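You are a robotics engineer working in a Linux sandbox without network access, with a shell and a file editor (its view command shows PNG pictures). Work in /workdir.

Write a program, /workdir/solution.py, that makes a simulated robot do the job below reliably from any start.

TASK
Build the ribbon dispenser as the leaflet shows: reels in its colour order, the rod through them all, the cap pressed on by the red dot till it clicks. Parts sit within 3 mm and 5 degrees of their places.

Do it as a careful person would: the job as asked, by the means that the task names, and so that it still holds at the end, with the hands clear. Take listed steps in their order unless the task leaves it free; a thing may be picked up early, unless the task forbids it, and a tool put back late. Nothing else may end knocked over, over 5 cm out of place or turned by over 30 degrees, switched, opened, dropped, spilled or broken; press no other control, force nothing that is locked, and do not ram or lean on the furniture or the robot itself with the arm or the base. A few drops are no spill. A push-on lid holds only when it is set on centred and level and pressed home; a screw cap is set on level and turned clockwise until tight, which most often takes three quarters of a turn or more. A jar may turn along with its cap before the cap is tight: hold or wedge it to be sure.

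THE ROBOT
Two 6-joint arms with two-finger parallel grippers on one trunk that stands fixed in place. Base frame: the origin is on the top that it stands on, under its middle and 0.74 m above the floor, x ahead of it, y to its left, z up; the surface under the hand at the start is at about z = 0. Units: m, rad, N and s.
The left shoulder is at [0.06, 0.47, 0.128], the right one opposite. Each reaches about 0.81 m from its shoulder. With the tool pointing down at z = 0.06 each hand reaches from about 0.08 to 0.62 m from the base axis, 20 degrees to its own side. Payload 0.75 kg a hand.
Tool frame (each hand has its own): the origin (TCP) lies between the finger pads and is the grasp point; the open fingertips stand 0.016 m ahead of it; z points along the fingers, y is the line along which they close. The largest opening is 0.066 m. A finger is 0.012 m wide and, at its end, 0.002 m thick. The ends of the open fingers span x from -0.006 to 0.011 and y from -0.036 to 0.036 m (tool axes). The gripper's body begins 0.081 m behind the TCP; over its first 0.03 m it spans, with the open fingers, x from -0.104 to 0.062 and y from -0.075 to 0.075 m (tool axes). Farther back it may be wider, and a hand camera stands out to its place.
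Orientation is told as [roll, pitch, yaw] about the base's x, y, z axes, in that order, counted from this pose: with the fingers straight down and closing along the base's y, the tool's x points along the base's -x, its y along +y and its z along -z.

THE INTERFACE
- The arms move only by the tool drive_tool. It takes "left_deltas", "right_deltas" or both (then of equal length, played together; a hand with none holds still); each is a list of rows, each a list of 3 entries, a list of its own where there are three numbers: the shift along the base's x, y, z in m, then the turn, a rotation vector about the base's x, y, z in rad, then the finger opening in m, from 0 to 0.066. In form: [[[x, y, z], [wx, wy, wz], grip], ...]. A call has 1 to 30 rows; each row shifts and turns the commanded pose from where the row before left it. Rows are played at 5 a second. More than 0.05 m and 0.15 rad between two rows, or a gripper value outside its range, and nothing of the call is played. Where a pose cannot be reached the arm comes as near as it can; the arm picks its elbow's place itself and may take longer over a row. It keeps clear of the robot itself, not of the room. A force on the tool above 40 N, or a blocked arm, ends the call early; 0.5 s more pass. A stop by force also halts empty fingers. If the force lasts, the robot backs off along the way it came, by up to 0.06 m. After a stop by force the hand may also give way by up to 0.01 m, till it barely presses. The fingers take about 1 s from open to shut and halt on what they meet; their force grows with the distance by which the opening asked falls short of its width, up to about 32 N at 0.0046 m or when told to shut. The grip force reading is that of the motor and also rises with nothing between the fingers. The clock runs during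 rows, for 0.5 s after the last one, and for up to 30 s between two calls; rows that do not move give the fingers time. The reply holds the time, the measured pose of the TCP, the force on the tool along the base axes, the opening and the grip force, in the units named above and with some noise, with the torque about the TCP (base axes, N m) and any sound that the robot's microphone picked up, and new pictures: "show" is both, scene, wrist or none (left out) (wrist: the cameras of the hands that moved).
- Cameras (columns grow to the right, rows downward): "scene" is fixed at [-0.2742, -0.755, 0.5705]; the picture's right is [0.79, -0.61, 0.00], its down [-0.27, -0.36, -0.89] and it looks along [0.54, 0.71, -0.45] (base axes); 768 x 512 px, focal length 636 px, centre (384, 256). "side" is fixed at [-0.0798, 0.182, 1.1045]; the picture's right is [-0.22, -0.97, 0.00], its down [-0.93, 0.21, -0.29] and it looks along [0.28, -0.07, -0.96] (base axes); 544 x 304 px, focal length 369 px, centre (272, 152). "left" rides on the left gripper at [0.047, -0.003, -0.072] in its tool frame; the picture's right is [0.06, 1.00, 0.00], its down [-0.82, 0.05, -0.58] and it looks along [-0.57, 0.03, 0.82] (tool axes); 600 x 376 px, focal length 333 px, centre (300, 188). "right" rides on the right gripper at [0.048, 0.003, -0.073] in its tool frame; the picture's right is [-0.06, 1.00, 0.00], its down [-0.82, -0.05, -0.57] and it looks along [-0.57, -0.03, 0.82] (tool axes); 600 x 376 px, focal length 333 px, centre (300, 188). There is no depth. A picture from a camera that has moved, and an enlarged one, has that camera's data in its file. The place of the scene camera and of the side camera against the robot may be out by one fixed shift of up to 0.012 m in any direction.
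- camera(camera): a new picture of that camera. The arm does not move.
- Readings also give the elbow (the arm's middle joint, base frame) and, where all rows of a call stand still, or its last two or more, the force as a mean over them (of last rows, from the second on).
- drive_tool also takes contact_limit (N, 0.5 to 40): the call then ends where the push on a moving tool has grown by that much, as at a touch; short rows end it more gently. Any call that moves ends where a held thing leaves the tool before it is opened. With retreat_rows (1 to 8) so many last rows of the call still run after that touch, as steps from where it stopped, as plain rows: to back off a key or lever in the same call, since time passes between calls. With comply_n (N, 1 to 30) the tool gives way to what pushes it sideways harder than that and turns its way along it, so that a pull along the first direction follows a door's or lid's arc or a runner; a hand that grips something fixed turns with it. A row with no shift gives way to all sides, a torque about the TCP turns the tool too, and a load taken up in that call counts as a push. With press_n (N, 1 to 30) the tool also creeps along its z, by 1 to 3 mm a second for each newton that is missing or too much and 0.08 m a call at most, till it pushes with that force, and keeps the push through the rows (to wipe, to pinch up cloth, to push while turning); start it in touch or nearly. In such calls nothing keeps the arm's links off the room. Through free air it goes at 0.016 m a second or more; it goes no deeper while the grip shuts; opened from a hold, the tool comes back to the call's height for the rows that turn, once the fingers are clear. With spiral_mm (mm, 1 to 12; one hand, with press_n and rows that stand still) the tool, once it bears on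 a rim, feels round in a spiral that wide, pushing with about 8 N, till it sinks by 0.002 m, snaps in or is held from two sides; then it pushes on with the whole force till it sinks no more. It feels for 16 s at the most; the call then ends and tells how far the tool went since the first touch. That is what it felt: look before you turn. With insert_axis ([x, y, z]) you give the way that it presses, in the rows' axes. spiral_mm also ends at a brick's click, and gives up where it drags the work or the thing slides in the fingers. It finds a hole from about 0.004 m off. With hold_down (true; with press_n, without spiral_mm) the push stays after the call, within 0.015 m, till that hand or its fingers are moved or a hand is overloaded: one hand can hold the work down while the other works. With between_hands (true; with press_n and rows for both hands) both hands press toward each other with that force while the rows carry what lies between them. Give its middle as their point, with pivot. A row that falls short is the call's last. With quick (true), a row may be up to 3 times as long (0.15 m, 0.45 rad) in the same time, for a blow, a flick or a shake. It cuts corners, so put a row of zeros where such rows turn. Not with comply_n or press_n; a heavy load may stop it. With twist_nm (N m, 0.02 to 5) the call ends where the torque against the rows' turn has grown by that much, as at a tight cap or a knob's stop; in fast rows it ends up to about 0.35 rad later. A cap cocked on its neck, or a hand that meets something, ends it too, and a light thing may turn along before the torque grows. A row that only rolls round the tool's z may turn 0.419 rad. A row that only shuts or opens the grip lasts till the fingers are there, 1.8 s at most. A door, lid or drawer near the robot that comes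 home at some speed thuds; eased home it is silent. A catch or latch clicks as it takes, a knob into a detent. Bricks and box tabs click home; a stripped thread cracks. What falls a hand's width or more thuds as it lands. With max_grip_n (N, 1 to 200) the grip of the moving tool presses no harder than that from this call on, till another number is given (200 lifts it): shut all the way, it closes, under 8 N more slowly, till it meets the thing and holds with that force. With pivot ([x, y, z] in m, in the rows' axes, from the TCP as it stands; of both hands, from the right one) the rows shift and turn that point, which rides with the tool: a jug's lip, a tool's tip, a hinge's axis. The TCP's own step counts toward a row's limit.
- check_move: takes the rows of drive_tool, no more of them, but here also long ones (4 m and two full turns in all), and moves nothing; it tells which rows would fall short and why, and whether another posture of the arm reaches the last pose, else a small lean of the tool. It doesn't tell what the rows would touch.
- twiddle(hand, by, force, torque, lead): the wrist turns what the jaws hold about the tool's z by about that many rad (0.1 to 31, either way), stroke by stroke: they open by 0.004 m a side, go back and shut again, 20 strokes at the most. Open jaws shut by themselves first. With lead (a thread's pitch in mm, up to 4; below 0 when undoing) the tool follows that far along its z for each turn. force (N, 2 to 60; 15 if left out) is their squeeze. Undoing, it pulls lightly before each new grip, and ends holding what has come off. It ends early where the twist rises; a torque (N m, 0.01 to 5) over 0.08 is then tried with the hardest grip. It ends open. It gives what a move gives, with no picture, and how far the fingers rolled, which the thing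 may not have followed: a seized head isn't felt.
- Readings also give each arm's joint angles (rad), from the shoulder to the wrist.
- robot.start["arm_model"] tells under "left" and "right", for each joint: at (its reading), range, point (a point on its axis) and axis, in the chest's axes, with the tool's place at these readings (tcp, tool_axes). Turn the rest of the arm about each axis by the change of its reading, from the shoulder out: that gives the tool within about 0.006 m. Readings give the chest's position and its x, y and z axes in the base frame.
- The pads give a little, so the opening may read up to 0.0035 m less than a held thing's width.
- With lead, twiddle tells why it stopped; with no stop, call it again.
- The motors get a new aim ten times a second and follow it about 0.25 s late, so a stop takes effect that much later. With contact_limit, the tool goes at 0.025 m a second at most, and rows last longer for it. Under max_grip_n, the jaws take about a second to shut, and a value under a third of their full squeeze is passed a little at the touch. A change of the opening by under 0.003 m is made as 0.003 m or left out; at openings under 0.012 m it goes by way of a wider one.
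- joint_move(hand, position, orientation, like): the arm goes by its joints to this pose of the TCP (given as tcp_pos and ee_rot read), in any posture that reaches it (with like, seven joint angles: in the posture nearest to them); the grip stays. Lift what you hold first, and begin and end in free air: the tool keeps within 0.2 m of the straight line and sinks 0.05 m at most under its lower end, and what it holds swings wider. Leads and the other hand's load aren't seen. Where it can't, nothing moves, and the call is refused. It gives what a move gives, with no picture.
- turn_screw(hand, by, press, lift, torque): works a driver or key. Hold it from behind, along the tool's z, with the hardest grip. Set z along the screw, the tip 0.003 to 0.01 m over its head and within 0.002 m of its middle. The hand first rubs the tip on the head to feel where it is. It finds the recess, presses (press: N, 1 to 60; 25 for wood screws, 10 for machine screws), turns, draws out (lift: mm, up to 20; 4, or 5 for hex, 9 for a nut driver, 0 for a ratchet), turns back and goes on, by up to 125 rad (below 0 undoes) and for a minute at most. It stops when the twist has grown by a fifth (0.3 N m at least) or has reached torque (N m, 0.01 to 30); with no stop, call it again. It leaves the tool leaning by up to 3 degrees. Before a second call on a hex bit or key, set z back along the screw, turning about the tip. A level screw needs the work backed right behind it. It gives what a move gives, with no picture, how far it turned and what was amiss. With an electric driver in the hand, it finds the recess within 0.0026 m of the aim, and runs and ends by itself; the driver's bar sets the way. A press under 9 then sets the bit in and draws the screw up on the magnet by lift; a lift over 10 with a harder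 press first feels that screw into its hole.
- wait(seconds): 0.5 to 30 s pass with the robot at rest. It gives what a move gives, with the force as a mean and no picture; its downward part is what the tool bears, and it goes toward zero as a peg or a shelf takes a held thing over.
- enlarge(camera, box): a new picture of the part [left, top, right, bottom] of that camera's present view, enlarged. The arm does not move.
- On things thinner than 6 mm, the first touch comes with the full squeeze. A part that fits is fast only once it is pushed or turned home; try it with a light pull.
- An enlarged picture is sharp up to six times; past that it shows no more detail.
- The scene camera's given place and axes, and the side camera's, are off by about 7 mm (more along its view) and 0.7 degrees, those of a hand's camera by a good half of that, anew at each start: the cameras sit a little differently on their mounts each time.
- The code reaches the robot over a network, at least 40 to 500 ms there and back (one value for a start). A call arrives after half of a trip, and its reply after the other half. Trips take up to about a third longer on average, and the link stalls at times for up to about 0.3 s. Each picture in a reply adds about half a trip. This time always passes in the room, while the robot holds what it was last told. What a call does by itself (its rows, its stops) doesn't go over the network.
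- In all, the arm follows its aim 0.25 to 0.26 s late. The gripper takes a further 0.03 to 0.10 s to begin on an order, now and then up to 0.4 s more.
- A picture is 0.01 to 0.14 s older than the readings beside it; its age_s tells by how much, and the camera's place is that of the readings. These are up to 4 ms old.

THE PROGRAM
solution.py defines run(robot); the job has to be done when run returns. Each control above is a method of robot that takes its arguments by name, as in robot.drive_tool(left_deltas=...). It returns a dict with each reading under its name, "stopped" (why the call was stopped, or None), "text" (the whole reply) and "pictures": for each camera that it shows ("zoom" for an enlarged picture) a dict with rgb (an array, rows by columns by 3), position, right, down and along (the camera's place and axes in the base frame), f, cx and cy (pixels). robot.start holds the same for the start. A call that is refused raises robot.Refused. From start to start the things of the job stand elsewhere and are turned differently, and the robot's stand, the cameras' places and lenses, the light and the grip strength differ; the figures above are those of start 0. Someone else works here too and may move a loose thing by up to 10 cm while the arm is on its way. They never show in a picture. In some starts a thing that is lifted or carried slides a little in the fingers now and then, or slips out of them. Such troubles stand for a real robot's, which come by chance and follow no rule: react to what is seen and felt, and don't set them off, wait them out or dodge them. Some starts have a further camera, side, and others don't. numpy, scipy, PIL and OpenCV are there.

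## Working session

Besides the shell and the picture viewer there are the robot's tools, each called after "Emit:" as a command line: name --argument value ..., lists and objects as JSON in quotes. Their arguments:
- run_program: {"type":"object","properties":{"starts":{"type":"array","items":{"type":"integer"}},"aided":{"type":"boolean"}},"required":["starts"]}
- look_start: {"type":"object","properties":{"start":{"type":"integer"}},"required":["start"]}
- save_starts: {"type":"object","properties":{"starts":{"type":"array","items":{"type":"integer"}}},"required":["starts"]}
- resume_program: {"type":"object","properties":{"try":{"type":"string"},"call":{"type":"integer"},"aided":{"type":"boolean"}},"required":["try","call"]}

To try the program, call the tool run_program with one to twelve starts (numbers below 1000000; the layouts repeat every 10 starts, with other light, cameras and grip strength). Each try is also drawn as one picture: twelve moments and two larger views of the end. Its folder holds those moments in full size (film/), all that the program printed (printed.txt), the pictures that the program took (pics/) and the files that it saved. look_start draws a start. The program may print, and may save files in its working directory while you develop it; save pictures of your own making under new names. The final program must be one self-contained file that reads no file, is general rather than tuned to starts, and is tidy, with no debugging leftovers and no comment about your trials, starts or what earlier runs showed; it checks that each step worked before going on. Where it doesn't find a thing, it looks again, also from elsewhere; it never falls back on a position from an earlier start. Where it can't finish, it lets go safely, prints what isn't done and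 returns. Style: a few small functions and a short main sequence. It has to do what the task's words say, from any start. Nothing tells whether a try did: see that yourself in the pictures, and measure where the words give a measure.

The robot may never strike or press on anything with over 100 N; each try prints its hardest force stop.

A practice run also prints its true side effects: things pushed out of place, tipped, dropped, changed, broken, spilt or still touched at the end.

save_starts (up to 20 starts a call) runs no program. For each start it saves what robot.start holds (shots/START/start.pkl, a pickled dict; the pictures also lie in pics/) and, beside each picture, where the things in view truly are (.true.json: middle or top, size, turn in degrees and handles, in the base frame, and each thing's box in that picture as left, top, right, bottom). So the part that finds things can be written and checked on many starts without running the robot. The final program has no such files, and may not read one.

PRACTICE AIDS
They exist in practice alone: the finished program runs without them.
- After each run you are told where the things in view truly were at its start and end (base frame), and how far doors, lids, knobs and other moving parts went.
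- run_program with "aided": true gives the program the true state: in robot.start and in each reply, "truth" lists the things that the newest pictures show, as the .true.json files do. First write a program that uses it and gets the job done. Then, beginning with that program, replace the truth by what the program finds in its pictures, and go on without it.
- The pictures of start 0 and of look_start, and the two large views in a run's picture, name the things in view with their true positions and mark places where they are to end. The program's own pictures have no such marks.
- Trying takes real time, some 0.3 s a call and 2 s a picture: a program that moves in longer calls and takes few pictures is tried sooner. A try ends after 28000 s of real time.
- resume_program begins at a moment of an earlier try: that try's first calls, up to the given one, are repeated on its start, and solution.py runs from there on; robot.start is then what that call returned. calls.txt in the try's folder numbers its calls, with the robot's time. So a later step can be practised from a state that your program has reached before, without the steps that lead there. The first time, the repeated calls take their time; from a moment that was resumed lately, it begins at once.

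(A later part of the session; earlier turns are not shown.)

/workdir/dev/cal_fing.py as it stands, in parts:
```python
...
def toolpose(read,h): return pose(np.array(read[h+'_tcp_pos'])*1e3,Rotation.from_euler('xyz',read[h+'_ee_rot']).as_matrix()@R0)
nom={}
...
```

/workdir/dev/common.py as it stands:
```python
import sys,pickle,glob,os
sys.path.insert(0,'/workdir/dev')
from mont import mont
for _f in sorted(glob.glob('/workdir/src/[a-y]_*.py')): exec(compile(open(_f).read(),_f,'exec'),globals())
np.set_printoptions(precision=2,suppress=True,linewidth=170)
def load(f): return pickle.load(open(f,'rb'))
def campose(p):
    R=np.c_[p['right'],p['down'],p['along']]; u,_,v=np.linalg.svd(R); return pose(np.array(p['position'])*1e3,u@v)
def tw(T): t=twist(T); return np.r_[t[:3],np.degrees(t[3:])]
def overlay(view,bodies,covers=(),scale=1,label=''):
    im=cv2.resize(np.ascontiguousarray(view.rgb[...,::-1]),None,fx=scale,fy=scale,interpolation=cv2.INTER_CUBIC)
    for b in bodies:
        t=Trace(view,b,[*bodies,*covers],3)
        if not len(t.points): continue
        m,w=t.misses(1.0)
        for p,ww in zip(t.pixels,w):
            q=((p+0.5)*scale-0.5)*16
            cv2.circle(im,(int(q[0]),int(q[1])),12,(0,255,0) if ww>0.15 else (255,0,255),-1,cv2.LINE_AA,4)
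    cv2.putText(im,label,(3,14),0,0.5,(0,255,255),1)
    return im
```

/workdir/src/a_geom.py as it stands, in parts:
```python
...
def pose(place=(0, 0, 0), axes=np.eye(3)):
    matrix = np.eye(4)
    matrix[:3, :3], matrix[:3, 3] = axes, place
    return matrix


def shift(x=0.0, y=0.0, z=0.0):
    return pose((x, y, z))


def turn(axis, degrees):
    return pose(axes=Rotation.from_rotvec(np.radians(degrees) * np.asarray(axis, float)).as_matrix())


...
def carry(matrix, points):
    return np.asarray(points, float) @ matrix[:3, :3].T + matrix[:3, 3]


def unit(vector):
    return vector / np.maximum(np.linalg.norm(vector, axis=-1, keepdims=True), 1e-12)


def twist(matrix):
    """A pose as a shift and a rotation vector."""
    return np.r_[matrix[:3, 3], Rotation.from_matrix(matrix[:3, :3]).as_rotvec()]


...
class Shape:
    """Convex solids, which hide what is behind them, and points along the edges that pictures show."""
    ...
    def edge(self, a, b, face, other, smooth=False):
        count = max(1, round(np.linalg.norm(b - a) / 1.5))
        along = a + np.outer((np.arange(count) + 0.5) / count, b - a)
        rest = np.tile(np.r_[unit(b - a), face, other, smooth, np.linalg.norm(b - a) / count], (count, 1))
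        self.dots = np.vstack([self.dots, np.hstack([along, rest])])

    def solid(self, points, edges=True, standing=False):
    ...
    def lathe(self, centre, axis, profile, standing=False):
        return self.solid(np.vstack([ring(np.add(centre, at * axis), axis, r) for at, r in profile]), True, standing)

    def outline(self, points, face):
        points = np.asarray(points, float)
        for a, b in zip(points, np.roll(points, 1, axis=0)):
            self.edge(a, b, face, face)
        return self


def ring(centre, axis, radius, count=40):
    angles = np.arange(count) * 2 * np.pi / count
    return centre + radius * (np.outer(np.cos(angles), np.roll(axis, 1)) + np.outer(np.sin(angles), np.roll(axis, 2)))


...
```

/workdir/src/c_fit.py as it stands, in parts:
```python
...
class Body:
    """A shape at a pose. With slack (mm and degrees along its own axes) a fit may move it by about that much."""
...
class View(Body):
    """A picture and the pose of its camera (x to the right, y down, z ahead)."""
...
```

```bash
cd /workdir; cat > src/b_shapes.py <<'E'


# ---------------------------------------------------------------- the kit (x runs along the rod, toward the red dot)

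def base_shape():
    shape = Shape().box((-100, 100), (-50, 50), (0, 18)).outline(ring(np.array([89, -35, 18]), Z, 6.35), Z)
    for k in (-1, 1):
        shape.box((-73.35, 73.35), (10 + k * 17.1, 10 + k * 23.9), (18, 25.7))
        shape.outline([(k * x, 10 + y, 18) for x, y in [(73.7, -20.3), (86.3, -20.3), (86.3, 20.3), (73.7, 20.3)]], Z)
        shape.lathe((k * 65, -39, 18), Z, [(0, 7), (3, 7)], standing=True)
        shape.lathe((k * 65, -39, 18), Z, [(3, 2.95), (14.7, 2.95), (17, 1.85)], standing=True)
    for x in (-39.85, 0, 39.85):
        shape.box((x - 5.55, x + 5.55), (-6.8, 26.8), (18, 28.5))
    return shape


def cheek_shape():
    """The origin is the middle of the hole."""
    arch = [(27.9 * np.cos(a), 27.9 * np.sin(a)) for a in np.linspace(0, np.pi, 13)] + [(-27.9, -31), (27.9, -31)]
    shape = Shape().solid(np.array([(x, y, z) for y, z in arch for x in (-5.95, 5.95)]), standing=True)
    for k in (-1, 1):
        shape.outline(ring(k * 5.95 * X, X, 5), k * X)
        for j in (-1, 1):
            shape.edge(np.array([k * 5.95, j * 20, -31]), np.array([k * 5.95, j * 27.9, -31]), k * X, k * X)
    return shape.box((-5.95, 5.95), (-20, 20), (-41, -31), standing=False)


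def reel_shape():
    shape = Shape().lathe((0, 0, 0), X, [(-10.5, 26.2), (10.5, 26.2)])
    for k in (-1, 1):
        shape.lathe((0, 0, 0), X, [(k * 12, 28), (k * 10.5, 28)])
        shape.outline(ring(k * 12 * X, X, 7.55), k * X).outline(ring(k * 12 * X, X, 15), k * X)
    return shape


def rod_shape():
    """The origin is where the shaft leaves the knob."""
    shape = Shape().lathe((0, 0, 0), X, [(0, 3.95), (185, 3.95), (187, 2.2)])
    return shape.lathe((0, 0, 0), X, [(-26, 7), (-22, 11), (-3, 11), (0, 9)])


def cap_shape():
    """The origin is the mouth of the hole."""
    shape = Shape().lathe((0, 0, 0), X, [(0, 11), (22, 11), (25, 8)])
    return shape.outline(ring(0 * X, X, 4.5), -X)


def bar_shape():
    shape = Shape().box((-78, 78), (-9, 9), (-6, 6), standing=False)
    for x, k in itertools.product((-65, 65), (-1, 1)):
        shape.outline(ring(np.array([x, 0, 6 * k]), Z, 3.5), k * Z)
    return shape


def board_shape():
    shape = Shape().box((-125, -5), (-40, 40), (0, 18)).box((-5, 125), (-40, 40), (0, 7.8))
    return shape.box((15, 24.5), (-40, 40), (7.8, 18)).box((105.5, 115), (-40, 40), (7.8, 18))


def cradle_shape():
    shape = Shape().box((-125, 125), (-32, 32), (0, 6.5))
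    return shape.box((-125, 125), (-23.9, -17.3), (6.5, 15.7)).box((-125, 125), (17.3, 23.9), (6.5, 15.7))


def rod_rest_shape():
    shape = Shape().box((-80, 80), (-20, 20), (0, 6.5))
    for x, k in itertools.product((-55, 55), (-1, 1)):
        shape.box((x - 5, x + 5), (k * 4.8, k * 20), (6.5, 24))
    return shape.box((-60, -50), (-5, 5), (6, 20), edges=False).box((50, 60), (-5, 5), (6, 20), edges=False)


def cap_rest_shape():
    shape = Shape().box((-20, 20), (-20, 20), (0, 8))
    return shape.box((-20, 20), (-14, -8), (8, 12.5)).box((-20, 20), (8, 14), (8, 12.5))


def finger_shape(opening):
    """Both fingers in the tool's frame, as the hand's own camera sees them."""
    shape = Shape()
    for k in (-1, 1):
        def at(x, y, z):
            return np.array([x, k * (opening / 2 + y), z])
        for a, b in [(at(7.4, 0, 16), at(-2.4, 0, 16)), (at(-2.4, 0, 16), at(-20.7, 5.1, -34.2)),
                     (at(7.4, 1.85, 16), at(13.5, 15.2, -14.1))]:
            shape.edge(a, b, -Z, -Z)
    return shape


def finger_cover(opening):
    """The fingers with a margin round them: no edge is looked for behind this."""
    shape = Shape()
    for k in (-1, 1):
        wedge = [(x, y, 17) for x in (-3.5, 8.5) for y in (-1, 3)] + [(x, y, -35) for x in (-22, 19) for y in (4, 26)]
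        knuckle = list(itertools.product((-30, 30), (4.5, 70), (-38, -60)))
        for points in (wedge, knuckle):
            shape.solid(np.array(points) * [1, k, 1] + k * opening / 2 * Y, edges=False)
    return shape


BASE, CHEEK, REEL, ROD, CAP, BAR = base_shape(), cheek_shape(), reel_shape(), rod_shape(), cap_shape(), bar_shape()
BOARD, CRADLE, ROD_REST, CAP_REST = board_shape(), cradle_shape(), rod_rest_shape(), cap_rest_shape()
E
cd dev; cat > an_arm.py <<'E'
from cal_fing import *
import time
def handeye(views,h):
    # views: list of (View,op)
    v,op=views[0]; F=finger_shape(op); best=(-1,)
    for t in itertools.product((-6,-2,2,6),(-6,-2,2,6),(-5,5)):
        v.pose=nom[h]@shift(*t); v.guess=nom[h].copy(); v.slack=np.r_[4,4,5,np.radians([.4]*3)]; b=Body(F,pose()); fit([v],[b],reaches=(10,5,3))
        if b.match>best[0]: best=(b.match,v.pose.copy())
    out=[]
    for v,op in views:
        v.pose=best[1].copy(); v.guess=nom[h].copy(); v.slack=np.r_[4,4,5,np.radians([.4]*3)]; b=Body(finger_shape(op),pose()); fit([v],[b],reaches=(3,)); out.append(v.pose)
        print('  handeye',h,round(op),round(b.match,2),tw(inv(nom[h])@v.pose),v.doubt)
    return out[0]
res={}
for s in(2,5,8):
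    D=f'/workdir/runs/005_start{s}/'; T,am=load(D+'truth.pkl'); t=T['dispenser base']; B=shift(t['centre'][0]*1e3,t['centre'][1]*1e3)@turn(Z,t['yaw'])
    for h in('right','left'):
        vs=[]
        for o in(66,40,16):
            d=load(D+f'{h}_f{o}.pkl'); vs.append((View(d['pic'],nom[h]),d['read'][h+'_opening']*1e3))
        E=handeye(vs,h); C=pose(); rows=[]
        for i in range(37):
            d=load(D+f'{h}_v{i:02d}.pkl'); R=toolpose(d['read'],h); v=View(d['pic'],R@E); cov=[Body(finger_cover(66),R)]
            best=None; t0=time.time()
            for a in ([(0,0)] if i>12 else itertools.product((-12,0,12),repeat=2)):
                b=Body(BASE,shift(a[0],a[1])@C@B,[15,15,15,4,4,4]); fit([v],[b],cov,reaches=(20,10,5,3))
                if best is None or b.match>best.match: best=b
            C=best.pose@inv(B); true=inv(C)@R
            rows.append(dict(R=R,true=true,q=d['read'][h+'_joint angles'],match=best.match,doubt=best.doubt))
            if s==2 and h=='right' or best.match<0.75: print(s,h,i,round(best.match,2),int(best.seen),'dp',true[:3,3]-R[:3,3],'dr',tw(true@inv(R))[3:],round(time.time()-t0,2))
        res[s,h]=(rows,am[h],E)
pickle.dump(res,open('arm.pkl','wb'))
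E
time python3 an_arm.py
```

```text
  handeye right 66 0.98 [ 2.12 -3.26  3.34 -0.13  0.23 -0.04] [0.23 0.19 0.1  0.13 0.13 0.05]
  handeye right 40 0.99 [ 2.13 -3.23  3.33 -0.06  0.22  0.03] [0.26 0.22 0.15 0.15 0.16 0.07]
  handeye right 16 0.99 [ 2.52 -3.1   2.59 -0.03 -0.    0.17] [0.43 0.28 0.38 0.18 0.26 0.15]
2 right 0 0.99 581 dp [ 1.42 -2.28  3.21] dr [-0.43  1.26  0.28] 0.44
2 right 1 0.98 721 dp [ 1.43 -2.56  2.36] dr [-0.44  1.23  0.08] 0.42
2 right 2 0.98 577 dp [ 0.81 -2.51  2.3 ] dr [-0.41  1.15 -0.02] 0.34
2 right 3 0.97 699 dp [ 1.21 -2.64  2.29] dr [-0.48  1.03  0.18] 0.42
2 right 4 0.99 673 dp [ 1.56 -2.96  3.37] dr [-0.51  1.28  0.33] 0.42
2 right 5 0.97 698 dp [ 2.55 -5.02  2.18] dr [-0.47  1.71 -0.07] 0.44
2 right 6 0.92 634 dp [ 2.43 -4.79  2.21] dr [-0.49  1.64 -0.04] 0.45
2 right 7 0.94 519 dp [ 2.25 -5.17  1.26] dr [-0.57  1.57 -0.04] 0.45
2 right 8 0.95 426 dp [ 2.24 -4.9   0.54] dr [-0.7   1.38 -0.05] 0.43
2 right 9 0.95 507 dp [ 2.95 -4.97  1.74] dr [-0.56  1.69 -0.05] 0.45
2 right 10 0.93 613 dp [ 2.49 -4.73  2.26] dr [-0.5   1.66 -0.05] 0.45
2 right 11 0.99 631 dp [ 2.2  -3.8   3.76] dr [-0.39  1.57  0.1 ] 0.4
2 right 12 0.98 740 dp [ 1.39 -2.39  2.41] dr [-0.53  1.25 -0.02] 0.41
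2 right 13 0.98 779 dp [ 1.88 -2.49  2.61] dr [-0.4   1.16  0.08] 0.05
2 right 14 0.98 743 dp [ 1.38 -2.47  2.52] dr [-0.52  1.23  0.09] 0.04
2 right 15 0.96 704 dp [ 1.27 -2.35  2.76] dr [-0.62  1.28 -0.04] 0.05
2 right 16 0.98 726 dp [ 1.54 -2.56  2.42] dr [-0.47  1.24  0.07] 0.05
2 right 17 0.98 709 dp [ 1.36 -2.72  2.43] dr [-0.4   1.19  0.11] 0.05
2 right 18 0.98 722 dp [ 1.48 -2.7   2.44] dr [-0.41  1.27  0.03] 0.05
2 right 19 0.98 727 dp [ 1.37 -2.69  2.47] dr [-0.45  1.24  0.08] 0.04
2 right 20 0.98 726 dp [ 1.42 -2.25  2.65] dr [-0.48  1.28  0.02] 0.05
2 right 21 0.98 711 dp [ 1.75 -2.34  2.73] dr [-0.52  1.23  0.06] 0.05
2 right 22 0.98 718 dp [ 1.44 -2.53  2.36] dr [-0.61  1.2   0.06] 0.05
2 right 23 0.98 727 dp [ 1.34 -2.44  2.41] dr [-0.55  1.28  0.05] 0.05
2 right 24 0.98 724 dp [ 1.45 -2.53  2.6 ] dr [-0.47  1.29  0.05] 0.05
2 right 25 0.98 725 dp [ 1.3  -2.42  2.61] dr [-0.49  1.21  0.01] 0.05
2 right 26 0.99 732 dp [ 1.6  -2.36  2.85] dr [-0.51  1.28  0.04] 0.05
2 right 27 0.99 730 dp [ 1.38 -2.46  2.79] dr [-0.5   1.2   0.14] 0.05
2 right 28 0.98 726 dp [ 1.47 -2.56  2.51] dr [-0.52  1.21  0.05] 0.05
2 right 29 0.99 704 dp [ 1.24 -2.55  2.98] dr [-0.45  1.22  0.01] 0.05
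2 right 30 0.99 730 dp [ 1.49 -2.64  2.59] dr [-0.37  1.27 -0.01] 0.04
2 right 31 0.98 757 dp [ 1.56 -2.59  2.58] dr [-0.5   1.27  0.01] 0.05
2 right 32 0.98 724 dp [ 1.59 -2.54  2.58] dr [-0.39  1.21  0.01] 0.05
2 right 33 0.98 720 dp [ 1.38 -2.34  2.76] dr [-0.57  1.18  0.06] 0.05
2 right 34 0.99 725 dp [ 1.36 -2.51  2.44] dr [-0.45  1.19  0.07] 0.05
2 right 35 0.98 733 dp [ 1.39 -2.6   2.35] dr [-0.39  1.2   0.08] 0.05
2 right 36 0.98 727 dp [ 1.41 -2.57  2.42] dr [-0.41  1.27  0.01] 0.05
  handeye left 66 1.0 [ 0.04 -0.32  5.22 -0.28  0.09 -0.07] [0.2  0.17 0.09 0.11 0.12 0.04]
  handeye left 40 0.99 [-0.08 -0.27  5.28 -0.23  0.18 -0.11] [0.22 0.2  0.14 0.14 0.14 0.06]
  handeye left 16 0.98 [-0.09  0.04  4.23 -0.15  0.19 -0.15] [0.36 0.26 0.37 0.17 0.23 0.13]
  handeye right 66 0.99 [-1.15  1.06 -0.81  0.27 -0.23  0.37] [0.23 0.2  0.1  0.13 0.13 0.04]
  handeye right 40 1.0 [-1.1   1.   -0.98  0.22 -0.27  0.42] [0.25 0.23 0.16 0.15 0.15 0.06]
  handeye right 16 1.0 [-0.99  1.35 -2.71  0.21 -0.34  0.49] [0.4  0.31 0.42 0.18 0.24 0.14]
  handeye left 66 0.99 [-2.33  0.46 -5.76  0.14 -0.15 -0.44] [0.26 0.23 0.11 0.14 0.14 0.05]
  handeye left 40 0.98 [-2.57  0.54 -5.81  0.2   0.01 -0.48] [0.3  0.28 0.18 0.17 0.17 0.08]
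  handeye left 16 0.98 [-2.38  0.76 -7.2   0.18 -0.11 -0.47] [0.47 0.35 0.46 0.21 0.27 0.16]
  handeye right 66 0.98 [ 0.57  1.7   0.76 -0.23 -0.19 -0.12] [0.23 0.2  0.1  0.12 0.13 0.05]
  handeye right 40 0.98 [ 0.75  1.57  0.65 -0.31 -0.29 -0.11] [0.25 0.24 0.15 0.16 0.15 0.07]
  handeye right 16 1.0 [ 0.53  1.58  0.75 -0.27 -0.17 -0.13] [0.38 0.29 0.42 0.18 0.23 0.14]
  handeye left 66 1.0 [-4.63  2.7   0.79 -0.2  -0.23  0.01] [0.21 0.19 0.1  0.12 0.12 0.04]
  handeye left 40 1.0 [-4.67  2.77  0.64 -0.18 -0.19 -0.02] [0.23 0.23 0.15 0.15 0.14 0.06]
  handeye left 16 1.0 [-4.97  3.05 -0.41 -0.15 -0.04 -0.14] [0.36 0.29 0.4  0.18 0.22 0.13]
real	0m41.270s
user	0m41.513s
sys	0m0.445s
```

```bash
cd /workdir/dev; cat > an_arm2.py <<'E'
from cal_fing import *
res=load('arm.pkl')
def chain(am,q):
    T=pose(); pts=[];ax=[]
    for j in(0,1,3,4,5,6):
        p=np.array(am['point'][j])*1e3+[0,0,128]; a=unit(np.array(am['axis'][j]))
        pts.append(carry(T,p)); ax.append(T[:3,:3]@a)
        T=T@pose(p)@turn(a,np.degrees(q[j]-am['at'][j]))@pose(-p)
    return np.array(pts),np.array(ax),T@pose(np.array(am['tcp'])*1e3+[0,0,128],np.array(am['tool_axes']).T)
def jac(am,q,tcp):
    p,a,T=chain(am,q); return np.vstack([np.cross(a,tcp-p).T,a.T]),p,a,T
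W=np.r_[1,1,1,[180/np.pi*2]*3]
if __name__=='__main__':
  for (s,h),(rows,am,E) in res.items():
    rows=rows[:14]; e=np.array([np.r_[r['true'][:3,3]-r['R'][:3,3],twist(r['true']@inv(r['R']))[3:]] for r in rows])
    print(s,h,'mean',e.mean(0)*W/[1,1,1,2,2,2],'sd',e.std(0)*W/[1,1,1,2,2,2],'fk',np.abs([chain(am,r['q'])[2][:3,3]-r['R'][:3,3] for r in rows]).max())
    for mode in('off','off+tool','off+tool+sag'):
        A=[]
        for r in rows:
            tcp=r['R'][:3,3]; J,p,a,_=jac(am,r['q'],tcp); B=np.zeros((6,3)); B[0,0]=B[1,1]=1; B[:3,2]=np.cross(Z,tcp-[180,0,0]); B[5,2]=1
            cols=[J*0.03,B*[.5,.5,.01]]
            if 'tool' in mode: R=r['R'][:3,:3]; K=np.zeros((6,6)); K[:3,:3]=R*1.0; K[3:,3:]=R*0.01; cols.append(K)
            if 'sag' in mode:
                com=tcp-120*r['R'][:3,2]; tau=(np.cross(com-p,-Z)*a).sum(1)/300; cols.append((J*tau)[:,1:5]*0.03)
            A.append(np.hstack(cols)*W[:,None])
        A=np.vstack(A); y=(e*W).ravel(); x=np.linalg.solve(A.T@A/0.2**2+np.eye(A.shape[1]),A.T@y/0.2**2); rr=(y-A@x).reshape(-1,6)
        print('   ',mode,'res',rr.std(0)/[1,1,1,2,2,2],'off',np.degrees(x[:6]*.03),x[9:] if 'sag' in mode else '')
  for s in(2,8):
    L=load(f'/workdir/runs/005_start{s}/log.pkl'); am=res[s,'right'][1]; prev=None
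    for l in [l for l in L if l['h']=='right'][8:34]:
        R=toolpose(l['read'],'right'); q=l['read']['right_joint angles']; J=jac(am,q,R[:3,3])[0]
        e=np.linalg.solve(J,np.r_[l['p']*1e3-R[:3,3],Rotation.from_matrix(l['R']@R[:3,:3].T).as_rotvec()]); q=np.delete(q,2)
        if prev is not None: print(s,'dq',((q-prev)*1e3).round(0),'cmd-q',(e*1e3).round(1))
        prev=q
E
python3 an_arm2.py
```

```text
2 right mean [ 1.91 -3.66  2.32 -0.49  1.4   0.05] sd [0.6  1.16 0.79 0.08 0.23 0.13] fk 0.6412649554179666
    off res [0.55 0.89 0.32 0.08 0.27 0.12] off [-0.76 -0.1  -0.23  1.28  1.11 -0.12] 
    off+tool res [0.37 0.25 0.2  0.13 0.08 0.07] off [-0.87  0.3  -0.42  1.2   1.27 -0.35] 
    off+tool+sag res [0.38 0.17 0.19 0.11 0.09 0.06] off [-0.87 -0.03  0.08  1.19  1.21 -0.35] [ 1.67 -0.07 -1.7  -0.66 -0.31 -0.12  0.08 -0.18  0.31 -0.41]
2 left mean [5.52 9.11 1.32 2.02 1.34 0.03] sd [0.92 0.49 1.01 0.2  0.39 0.24] fk 0.8261978163192225
    off res [0.46 0.41 0.25 0.25 0.17 0.11] off [-1.18 -0.14  0.17  0.74  2.23  0.35] 
    off+tool res [0.21 0.22 0.28 0.1  0.14 0.04] off [-1.12  0.1  -0.1   0.52  2.38  0.02] 
    off+tool+sag res [0.21 0.24 0.23 0.1  0.13 0.04] off [-1.13 -0.    0.77  0.54  2.43  0.08] [ 0.93  0.02 -0.31  0.55 -0.02 -0.11  0.01 -0.52 -0.03  0.77]
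5 right mean [-1.81 -3.02  3.87  0.53  2.96 -4.26] sd [0.76 1.   1.09 0.32 0.2  0.35] fk 0.6983098450912735
    off res [0.72 0.54 0.39 0.31 0.12 0.11] off [-1.33 -0.4   0.14  3.24  0.77  2.64] 
    off+tool res [0.35 0.32 0.22 0.08 0.11 0.04] off [-1.24 -0.42  0.3   3.01  0.6   2.28] 
    off+tool+sag res [0.36 0.26 0.18 0.08 0.11 0.05] off [-1.25 -0.35  1.65  3.07  0.63  2.31] [ 1.28 -0.09 -0.55 -0.73  0.1   0.43 -0.03 -0.85  0.71  0.15]
5 left mean [ 2.75  5.33  2.23  0.06  1.59 -4.2 ] sd [1.05 1.33 1.1  0.74 0.53 0.29] fk 0.9179782517338424
    off res [0.4  0.69 0.26 0.09 0.23 0.19] off [-1.09 -0.19 -0.02  1.71  1.06 -4.07] 
    off+tool res [0.25 0.21 0.18 0.14 0.09 0.13] off [-1.12  0.16 -0.3   1.57  1.27 -3.78] 
    off+tool+sag res [0.22 0.16 0.17 0.12 0.09 0.14] off [-1.12  0.06 -0.21  1.59  1.18 -3.85] [ 1.41  0.4  -1.89  0.64  0.01  0.8   0.02  0.04  0.14 -1.44]
8 right mean [-0.21  0.81  4.62  0.31  0.89 -2.78] sd [1.51 0.37 0.73 0.17 0.49 0.12] fk 0.7962630044246879
    off res [0.72 0.69 0.32 0.23 0.26 0.2 ] off [-0.31 -0.75  0.38  1.1  -0.17  3.47] 
    off+tool res [0.28 0.11 0.25 0.08 0.09 0.08] off [-0.24 -0.27  0.01  0.83  0.01  2.66] 
    off+tool+sag res [0.28 0.11 0.21 0.08 0.09 0.08] off [-0.24 -0.08  0.75  0.85  0.03  2.63] [ 1.79 -0.3  -2.26 -0.76 -0.23  0.53 -0.04 -0.5   0.07  0.35]
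8 left mean [-7.82 -8.25 -2.03 -1.76 -1.26  1.88] sd [0.59 0.34 1.81 0.34 0.54 0.38] fk 0.744425610331632
    off res [0.37 0.41 0.16 0.14 0.19 0.07] off [ 1.48  0.23  0.02 -0.91 -2.51  2.22] 
    off+tool res [0.15 0.2  0.17 0.09 0.07 0.04] off [ 1.45  0.41 -0.19 -1.08 -2.26  1.76] 
    off+tool+sag res [0.15 0.22 0.16 0.09 0.07 0.04] off [ 1.45  0.14  0.21 -1.06 -2.24  1.76] [ 0.89  0.43  0.22  0.56  0.04 -0.38  0.07 -0.19  0.61  0.22]
2 dq [  11. -144.  275.    1. -101.    0.] cmd-q [ -6.9  -7.6  12.1  23.3 -20.9 -27. ]
2 dq [ -11.  351. -542.   -5.  171.    9.] cmd-q [-11.2  21.2 -18.   15.2  -0.  -13.4]
2 dq [ -57.  117. -272.  133.  328. -531.] cmd-q [ -3.5  21.5 -19.9   6.7   9.3 -11.5]
2 dq [  87. -473.  742. -273. -415. -970.] cmd-q [ 14.6 -10.5  10.9 -23.8 -19.6  12.8]
2 dq [  12. -127.  152.    0.  -28.    5.] cmd-q [ 15.5  -5.7  13.8 -23.7 -24.3  21.1]
2 dq [  33. -243.  256.  -27. -194.   40.] cmd-q [ 17.3   3.1  16.3 -26.9 -29.2  28.8]
2 dq [  49. -244.  260.  -55. -190.   74.] cmd-q [ 25.1  17.   13.2 -38.4 -32.   53.3]
2 dq [ -45.  220. -239.   53.  180.  -74.] cmd-q [ 11.9  28.   -4.  -24.8 -19.8  26.8]
2 dq [ -31.  234. -256.   26.  193.  -40.] cmd-q [ 11.2  26.9  -6.7 -21.8 -13.4  22.5]
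2 dq [-100.  509. -740.  159.  533.  437.] cmd-q [  2.5  22.  -19.1  -3.5   2.6   8.3]
2 dq [  49. -167.  368.   -7. -479. 1040.] cmd-q [ -1.4 -12.1   4.1  11.6 -14.   -3.1]
2 dq [-14.  -2.   2.  -2.   0. -11.] cmd-q [ -6.6  -5.6  -5.3  14.7  -8.6 -11.6]
2 dq [16.  0.  0. -3.  0. 16.] cmd-q [ -2.2 -10.6   3.3  15.7 -13.2  -8.2]
2 dq [17. -5.  5.  0. -5. 19.] cmd-q [ -2.7 -12.1   5.1  17.5 -12.8  -8.4]
2 dq [ -9.  -2.   2.   0.   0. -10.] cmd-q [-11.5  -5.7  -2.7  17.4  -8.6 -18.8]
2 dq [ -1.   0. -28.   0.   7.  -2.] cmd-q [ -6.2  19.3 -11.8  16.7  -4.9 -10.6]
2 dq [-2.  0. 17.  0. -2.  0.] cmd-q [ -9.6  -5.9   7.9  18.2 -14.6 -15.7]
2 dq [ -2. -16.  35.   0. -10.  -5.] cmd-q [-10.9 -13.7   7.8  17.7 -14.3 -17.8]
2 dq [  0.   0. -17.   0.   2.   0.] cmd-q [ -6.6  12.1 -12.5  18.3  -3.9 -10.5]
2 dq [  0.   0. -16.  -2.  24.   2.] cmd-q [ -6.6   3.6 -11.5  15.6  -5.7  -8.1]
2 dq [  0.   0.   0.   0. -14.   0.] cmd-q [ -6.1  11.9   4.7  17.2 -13.8 -12.1]
2 dq [  0.   0.  16.   0. -23.  -2.] cmd-q [ -6.2  20.2   5.2  20.1 -15.5 -14.8]
2 dq [ 0.  0. -2.  0. 14.  0.] cmd-q [ -6.5  10.9  -7.9  18.5  -7.3 -10.9]
2 dq [ -3.  -1.  23.  12. -42.  -7.] cmd-q [ -7.2 -11.3   4.4  19.2 -13.4 -20.3]
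2 dq [  0.   0. -14.  -7.  35.   7.] cmd-q [ -3.8  12.5 -18.1  13.9   1.6 -10.5]
8 dq [ -51. -192.  340.   -2. -143.  -72.] cmd-q [ -9.5 -40.1  15.2  14.4 -14.4 -15.1]
8 dq [  95.  431. -809.    2.  330.  145.] cmd-q [ -0.5  -5.    8.2  17.4 -15.3  -5.2]
8 dq [  -6.  167. -351.   47.  247. -157.] cmd-q [  -19.   1048.9 -2139.6   148.3  1194.7   -92.5]
8 dq [  -82.  -653.  1157.  -176.  -600. -1538.] cmd-q [  6.3 -45.8  31.3 -12.2 -35.1  22.7]
8 dq [ -47. -115.  167.    0.  -54.  -49.] cmd-q [  9.  -42.8  31.3 -12.8 -35.9  27.2]
8 dq [-106. -199.  273.  113. -215. -151.] cmd-q [  7.4 -34.2  25.1  -8.  -34.6  19.9]
8 dq [-152. -150.  241.  198. -174. -276.] cmd-q [  9.  -28.9  23.5  -4.1 -39.   18.1]
8 dq [ 145.  115. -222. -191.  159.  274.] cmd-q [ 13.9   0.8   5.  -15.3 -18.7  23.6]
8 dq [ 115.  194. -272. -120.  220.  159.] cmd-q [  7.8  -2.5  11.  -13.8 -22.9  21.8]
8 dq [   89.   733. -1280.    28.   883.   637.] cmd-q [  8.4 -33.8  68.3  -8.2 -37.1  11.4]
8 dq [  -9. -340.  758.  115. -655. 1005.] cmd-q [  6.1 -40.2  14.5  -0.3 -11.6  13.5]
8 dq [-10.   0.   2.   0.   0. -10.] cmd-q [  0.7 -32.8   2.5  -1.3  -4.8  10.9]
8 dq [ 7. -2.  3.  0. -2.  7.] cmd-q [  8.5 -39.   11.3   0.5 -10.9  16. ]
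8 dq [16. -7. 10.  0. -7. 12.] cmd-q [  8.8 -37.3  10.    2.4 -11.6  18.2]
8 dq [-11.  -2.   0.   0.   0.  -7.] cmd-q [  3.4 -30.   -0.5   0.8  -4.9  13.4]
8 dq [  0.   0. -54.   0.  23.   2.] cmd-q [ 6.5  3.1 -2.8  0.  -3.5 16.4]
8 dq [  0.   0.  41.   0. -12.  -2.] cmd-q [  3.2 -29.3  13.7   1.  -13.2  12.7]
8 dq [  0. -22.  55.   0. -25.  -5.] cmd-q [  1.4 -37.8  10.8   0.2  -9.4  10.9]
8 dq [ -2.   0. -35.   0.  11.   1.] cmd-q [ 4.6 -5.2 -9.3  0.9  0.8 15.8]
8 dq [  2.   0. -19.   0.  24.   4.] cmd-q [  4.5  -9.5 -10.    0.1   0.8  16.6]
8 dq [ -2.   0.   6.   0. -15.   0.] cmd-q [ 4.2 -6.   5.6  1.3 -9.4 13.2]
8 dq [  0.   0.  19.   0. -25.  -4.] cmd-q [ 5.1 -0.3  3.7  0.7 -7.7 11.5]
8 dq [  0.   0. -13.   0.  18.   0.] cmd-q [ 4.3 -6.6 -0.5  1.4 -3.  15.3]
8 dq [  0.   0.  41.   4. -49.  -8.] cmd-q [  1.3 -37.7  12.8   5.7 -12.2   9.9]
8 dq [  0.  -2. -42.  -2.  50.  14.] cmd-q [ 5.  -6.1  1.7 -1.7 -4.3 10.8]
```

```bash
cd /workdir/dev; cat > an_arm3.py <<'E'
from an_arm2 import *
for s,h in[(2,'right'),(5,'right'),(8,'left')]:
    L=[l for l in load(f'/workdir/runs/005_start{s}/log.pkl') if l['h']==h]; rows,am,E=res[s,h]; prev=None
    st=load(f'/workdir/shots/{s}/start.pkl'); print(s,h,st[h+'_tcp_pos'],st[h+'_ee_rot'],st[h+'_joint angles'])
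    for i,l in enumerate(L[:20]):
        R=toolpose(l['read'],h); q=l['read'][h+'_joint angles']; J=jac(am,q,R[:3,3])[0]
        d=lambda T:np.r_[l['p']*1e3-T[:3,3],Rotation.from_matrix(l['R']@T[:3,:3].T).as_rotvec()]
        k=[1,1,1,57.3,57.3,57.3]
        if i in(4,5): continue
        print(i,'cmd-read',(d(R)*k).round(1),'q',(np.linalg.solve(J,d(R))*1e3).round(0),'cmd-true',(d(rows[i-7]['true'])*k).round(1) if i>=7 else '',np.delete(q,2).round(1))
E
python3 an_arm3.py
```

```text
2 right [0.3469, -0.0716, 0.2145] [-0.011, 0.009, 0.002] [0.946, 0.51, 0.0, 0.881, 0.002, 1.765, 0.942]
0 cmd-read [-2.5 -2.9 -7.  -0.4  0.1  0.2] q [ -0. -12.  33.  -5. -16.  -5.] cmd-true  [ 0.6 -0.4  1.8  0.   1.7  0.6]
1 cmd-read [ 1.9  1.7 -8.3 -0.6  0.6  0.1] q [  4.  15.  15.  -4. -14.  -1.] cmd-true  [ 0.6 -0.2  1.6  0.2  2.   0.6]
2 cmd-read [-1.6 -0.3 -9.5 -0.4  0.6  0.4] q [  3.   4.  32.  -2. -18. -16.] cmd-true  [ 0.9 -0.1  1.7  0.5  2.   1. ]
3 cmd-read [ 0.8  2.7 -6.  -0.2  0.3  0.3] q [ 1. 12.  4.  1. -9. -7.] cmd-true  [1.  0.3 1.2 0.3 1.9 1.1]
6 cmd-read [ 0.4  1.9 -6.7 -0.4  0.4  0.3] q [ 1. 11.  8.  1. -8. -6.] cmd-true  [1.  0.3 1.2 0.3 1.9 1.1]
7 cmd-read [-2.9  0.7  1.   0.9  0.9 -0. ] q [ -2.  -8.  12.  20. -13.  -9.] cmd-true [-4.3  3.  -2.2  1.4 -0.4 -0.3] [1.3 0.3 1.5 0.3 1.4 1.5]
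8 cmd-read [ -0.9   1.  -10.6  -0.4   1.    0.1] q [ -4.  20.   9.  17. -16. -14.] cmd-true [ -2.3   3.6 -13.    0.   -0.2   0. ] [1.3 0.3 1.6 0.2 1.3 1.6]
9 cmd-read [-1.1  1.3  0.1  1.4  0.9  0.4] q [ -7.  -8.  12.  23. -21. -27.] cmd-true [-2.   3.8 -2.2  1.8 -0.3  0.4] [1.3 0.1 1.9 0.2 1.2 1.6]
10 cmd-read [ 3.5  4.  -4.5  0.1  0.8 -0.1] q [-11.  21. -18.  15.  -0. -13.] cmd-true [ 2.3  6.6 -6.8  0.6 -0.2 -0.3] [1.3 0.5 1.3 0.2 1.3 1.6]
11 cmd-read [ 1.2  2.5 -4.4 -0.2  0.6  0.5] q [ -3.  22. -20.   7.   9. -11.] cmd-true [-0.3  5.4 -7.8  0.3 -0.7  0.2] [1.3 0.6 1.1 0.3 1.7 1.1]
12 cmd-read [-0.7  0.8  0.7  0.8 -1.5  0.5] q [ 15. -10.  11. -24. -20.  13.] cmd-true [-3.3  5.8 -1.5  1.3 -3.2  0.6] [1.4 0.1 1.8 0.  1.2 0.1]
13 cmd-read [-0.5  0.7 -2.1  0.6 -1.5  0.1] q [ 15.  -6.  14. -24. -24.  21.] cmd-true [-3.   5.5 -4.3  1.1 -3.1  0.2] [ 1.4 -0.   1.9  0.   1.2  0.1]
14 cmd-read [-0.3  0.8 -5.   0.4 -1.2 -0.1] q [ 17.   3.  16. -27. -29.  29.] cmd-true [-2.6  6.  -6.3  0.9 -2.8 -0. ] [ 1.4 -0.3  2.2 -0.   1.   0.1]
15 cmd-read [-0.6  2.3 -6.4  0.1 -1.  -0.5] q [ 25.  17.  13. -38. -32.  53.] cmd-true [-2.9  7.2 -6.9  0.8 -2.4 -0.4] [ 1.5 -0.5  2.5 -0.1  0.8  0.2]
16 cmd-read [ 1.6  4.9 -6.1 -0.4 -1.  -0.3] q [ 12.  28.  -4. -25. -20.  27.] cmd-true [-1.4  9.9 -7.8  0.2 -2.7 -0.2] [ 1.4 -0.3  2.2 -0.   1.   0.1]
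17 cmd-read [ 1.3  4.5 -7.  -0.6 -1.1 -0.2] q [ 11.  27.  -7. -22. -13.  22.] cmd-true [-1.2  9.2 -9.3 -0.1 -2.7 -0.2] [ 1.4 -0.   2.   0.   1.2  0.1]
18 cmd-read [ 0.8  4.  -4.8 -0.5 -0.2 -0.3] q [  2.  22. -19.  -3.   3.   8.] cmd-true [-1.4  7.8 -8.6 -0.1 -1.8 -0.3] [1.3 0.5 1.2 0.2 1.7 0.5]
19 cmd-read [-0.9  2.3  4.3  1.4  0.3 -0.3] q [ -1. -12.   4.  12. -14.  -3.] cmd-true [-2.3  4.7  1.9  1.9 -1.  -0.3] [1.3 0.3 1.6 0.2 1.3 1.6]
5 right [0.351, -0.0447, 0.214] [-0.012, 0.009, 0.0] [0.97, 0.66, 0.0, 0.625, 0.0, 1.874, 0.969]
0 cmd-read [-1.2 -2.3 -8.  -0.4  0.4  0.2] q [ -4.  -5.  31.  -2. -16.  -8.] cmd-true  [ 0.6 -0.4  1.8  0.   1.7  0.6]
1 cmd-read [ 2.2  1.8 -8.2 -0.6  0.6  0.1] q [  3.  15.  14.  -4. -15.  -2.] cmd-true  [ 0.6 -0.2  1.6  0.2  2.   0.6]
2 cmd-read [-3.4  1.3 -9.5 -0.1  0.5  0.6] q [ 11.   2.  33.   0. -24. -14.] cmd-true  [ 0.9 -0.1  1.7  0.5  2.   1. ]
3 cmd-read [-1.3  2.3 -8.5 -0.4  0.1  0.5] q [  7.   7.  19.  -4. -17.  -9.] cmd-true  [1.  0.3 1.2 0.3 1.9 1.1]
6 cmd-read [-1.7  1.6 -8.4 -0.3  0.6  0.5] q [  3.   6.  23.   5. -16. -10.] cmd-true  [1.  0.3 1.2 0.3 1.9 1.1]
7 cmd-read [ 1.3  4.5 -6.4 -0.2 -0.4  0.6] q [  5.  22. -15. -10.  -5.  -7.] cmd-true [  2.5   7.9 -12.2  -0.4  -3.4   4.2] [1.2 0.5 1.1 0.2 1.8 0.7]
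8 cmd-read [-0.9  1.8  5.6  0.8 -0.6  0. ] q [  5. -11.  -3.  -4.  -2.   6.] cmd-true [ 1.7  5.   1.   0.3 -3.6  4.4] [1.2 0.4 1.4 0.1 1.5 0.7]
9 cmd-read [ 1.8  1.8  1.9  0.5 -0.6  0.1] q [ 1. -3. -4. -6. -5.  1.] cmd-true [ 4.9  4.6 -1.8 -0.2 -3.5  4.6] [1.1 0.3 1.6 0.1 1.4 0.5]
10 cmd-read [-0.3  4.6 -5.6 -0.6  0.2  0. ] q [  2.  29. -29.   1.  11.   3.] cmd-true [  1.7   8.  -10.6  -0.8  -2.9   4.3] [1.3 0.5 1.2 0.1 1.5 0.8]
11 cmd-read [ 0.4  2.6 -4.3 -0.3 -0.8  0.7] q [  7.  17. -18. -17.   2.  -6.] cmd-true [ 1.2  6.4 -9.2 -0.1 -3.2  4.2] [1.3 0.7 0.8 0.1 2.  0.3]
12 cmd-read [ 1.2  0.5  2.5  2.  -2.2  0. ] q [  7. -30.  33. -20. -51.  12.] cmd-true [ 3.   3.9 -0.1  1.4 -5.5  4.5] [ 1.1  0.3  1.6  0.   1.3 -1. ]
13 cmd-read [ 1.4  0.2 -0.2  1.8 -2.3  0. ] q [  7. -27.  37. -19. -58.  11.] cmd-true [ 3.4  3.4 -2.5  1.  -5.5  4.5] [ 1.   0.2  1.7  0.   1.3 -1.1]
14 cmd-read [ 1.3  1.8 -0.3  1.5 -2.2 -0.2] q [  7. -21.  27. -10. -52.   4.] cmd-true [ 2.7  3.4 -4.   0.6 -5.4  4.3] [ 0.9  0.1  1.8  0.2  1.2 -1.3]
15 cmd-read [ 0.8  2.  -1.9  1.1 -2.5 -0.5] q [  9. -21.  31.  -3. -60.  -2.] cmd-true [ 1.3  2.9 -6.6 -0.1 -5.6  3.9] [ 0.7  0.1  1.9  0.4  1.2 -1.6]
16 cmd-read [ 2.   6.1 -3.4  0.8 -2.1 -0.2] q [ 17.  -1.  11. -16. -50.  18.] cmd-true [ 3.7  8.  -6.7 -0.2 -5.2  4.2] [ 0.9  0.1  1.8  0.2  1.2 -1.3]
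17 cmd-read [ 1.5  5.5 -6.8  0.2 -1.9  0.1] q [ 17.  11.   8. -27. -40.  23.] cmd-true [ 3.5  8.5 -8.9 -0.6 -5.   4.5] [ 1.   0.2  1.7  0.   1.3 -1.1]
18 cmd-read [-0.1  5.5 -4.9 -0.1 -1.4  0. ] q [ 12.  19. -15. -19.  -8.  14.] cmd-true [ 0.8 10.7 -7.7 -0.6 -4.1  3.9] [ 1.3  0.6  1.1 -0.1  1.8 -0.3]
19 cmd-read [ 0.4  2.4  5.5  1.2 -0.6 -0.3] q [  2. -13.  -1.  -2. -10.   7.] cmd-true [ 2.9  5.8  1.1  0.7 -3.6  4. ] [1.2 0.4 1.4 0.1 1.5 0.7]
8 left [0.3825, 0.4132, 0.3035] [0.003, 0.009, 0.0] [0.176, -0.07, 0.0, 1.4, -0.002, 1.824, 0.175]
0 cmd-read [-1.2  0.   1.  -0.6 -0.5  0.1] q [ -0. -12.   6.   4.  -8.   2.] cmd-true  [ 0.6 -0.4  1.8 -0.   1.7  0.6]
1 cmd-read [ 2.8 -1.  -1.7 -0.2  0.4  0.2] q [-7. 11. -4.  6. -2. -4.] cmd-true  [ 0.6 -0.1  1.6  0.2  1.9  0.6]
2 cmd-read [ 0.2 -1.6 -3.9  0.   1.3  0.2] q [-8. 11. 10. 16. -4. -8.] cmd-true  [ 0.9 -0.2  1.7  0.5  1.9  1. ]
3 cmd-read [-0.1 -2.7 -1.3 -0.5  0.5 -0.1] q [-1.  6. -2. 11. -6. -3.] cmd-true  [1.  0.3 1.2 0.3 1.9 1.1]
6 cmd-read [-0.3 -1.3 -0.9 -0.4  0.6 -0.1] q [-3.  3.  1. 11. -4. -5.] cmd-true  [1.  0.3 1.2 0.3 1.9 1.1]
7 cmd-read [-1.9  0.1 -5.1 -0.2  1.1  0.4] q [ -4.   1.  20.  20. -17.  -6.] cmd-true [ 5.4  8.3 -1.9  1.   2.7 -2.2] [1.3 0.3 1.4 0.3 1.5 1.5]
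8 cmd-read [ 0.8  0.3 -5.1 -0.4  0.7 -0.1] q [ -8.   2.  17.  15. -21. -17.] cmd-true [ 8.8  8.8 -2.4  1.4  2.2 -2.1] [1.4 0.4 1.5 0.2 1.3 1.6]
9 cmd-read [ 3.6 -4.2  2.5 -1.   0.7  0.2] q [-11.   6. -16.  15.  -2. -10.] cmd-true [11.5  4.1  5.4  0.7  2.2 -2. ] [1.4 0.6 1.2 0.2 1.4 1.6]
10 cmd-read [ 0.4 -1.6 11.  -2.5  0.5 -0.3] q [ -9. -33.   8.  20. -12. -25.] cmd-true [ 8.1  6.9 13.4 -0.7  2.  -2.2] [1.4 0.2 1.8 0.2 1.2 1.6]
11 cmd-read [ 2.  -2.7 -0.2 -0.2  0.8 -0.3] q [ -9.  12. -14.  11.   7. -15.] cmd-true [ 9.4  5.4  4.2  0.7  2.8 -2.6] [1.3 0.2 1.6 0.3 1.5 1. ]
12 cmd-read [ 0.2 -0.9  9.8 -1.5 -0.6 -0.3] q [  3. -25.   0.  -6.  -3.  -0.] cmd-true [ 7.5  7.1 11.8  0.5  0.5 -2. ] [1.4 0.2 1.7 0.  1.3 0.1]
13 cmd-read [ 0.4 -1.1  6.7 -1.4 -0.6 -0. ] q [  2. -20.   2.  -6.  -7.   4.] cmd-true [ 8.   6.9  8.4  0.6  0.6 -1.7] [1.4 0.1 1.9 0.  1.2 0.1]
14 cmd-read [ 0.3 -0.3  3.6 -1.  -0.5 -0.2] q [  3. -15.   5.  -6.  -9.   2.] cmd-true [ 8.5  7.9  3.4  1.   0.2 -1.6] [ 1.4 -0.2  2.1 -0.   1.   0.1]
15 cmd-read [ 0.2 -0.3  1.  -0.7 -0.2  0.1] q [ 2. -7.  5. -5. -9.  7.] cmd-true [ 9.8  8.2 -1.1  1.5 -0.1 -1.1] [ 1.5 -0.4  2.4 -0.1  0.8  0.2]
16 cmd-read [ 2.9 -4.9 -2.1  0.7  0.2  0.4] q [ -8.  27. -21.   2.   6.  -2.] cmd-true [11.1  3.9 -2.4  2.8  0.7 -1.1] [ 1.4 -0.2  2.2 -0.   1.   0.1]
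17 cmd-read [ 2.  -4.7 -2.   0.5  0.   0.1] q [ -3.  23. -22.  -1.   8.  -1.] cmd-true [ 9.4  3.6 -0.7  2.5  1.1 -1.5] [1.4 0.  1.9 0.  1.2 0.1]
18 cmd-read [ 3.5 -2.6  0.6  0.1  0.4  0.5] q [ -9.  16. -28.   7.  16.   1.] cmd-true [10.8  4.7  5.5  1.6  2.3 -1.8] [1.3 0.6 1.1 0.2 1.8 0.5]
19 cmd-read [-0.  -1.5 14.2 -2.3  0.2  0.1] q [ -4. -34.   5.  12.  -8.  -8.] cmd-true [ 7.8  6.8 17.  -0.6  1.8 -2. ] [1.4 0.4 1.5 0.2 1.3 1.6]
```

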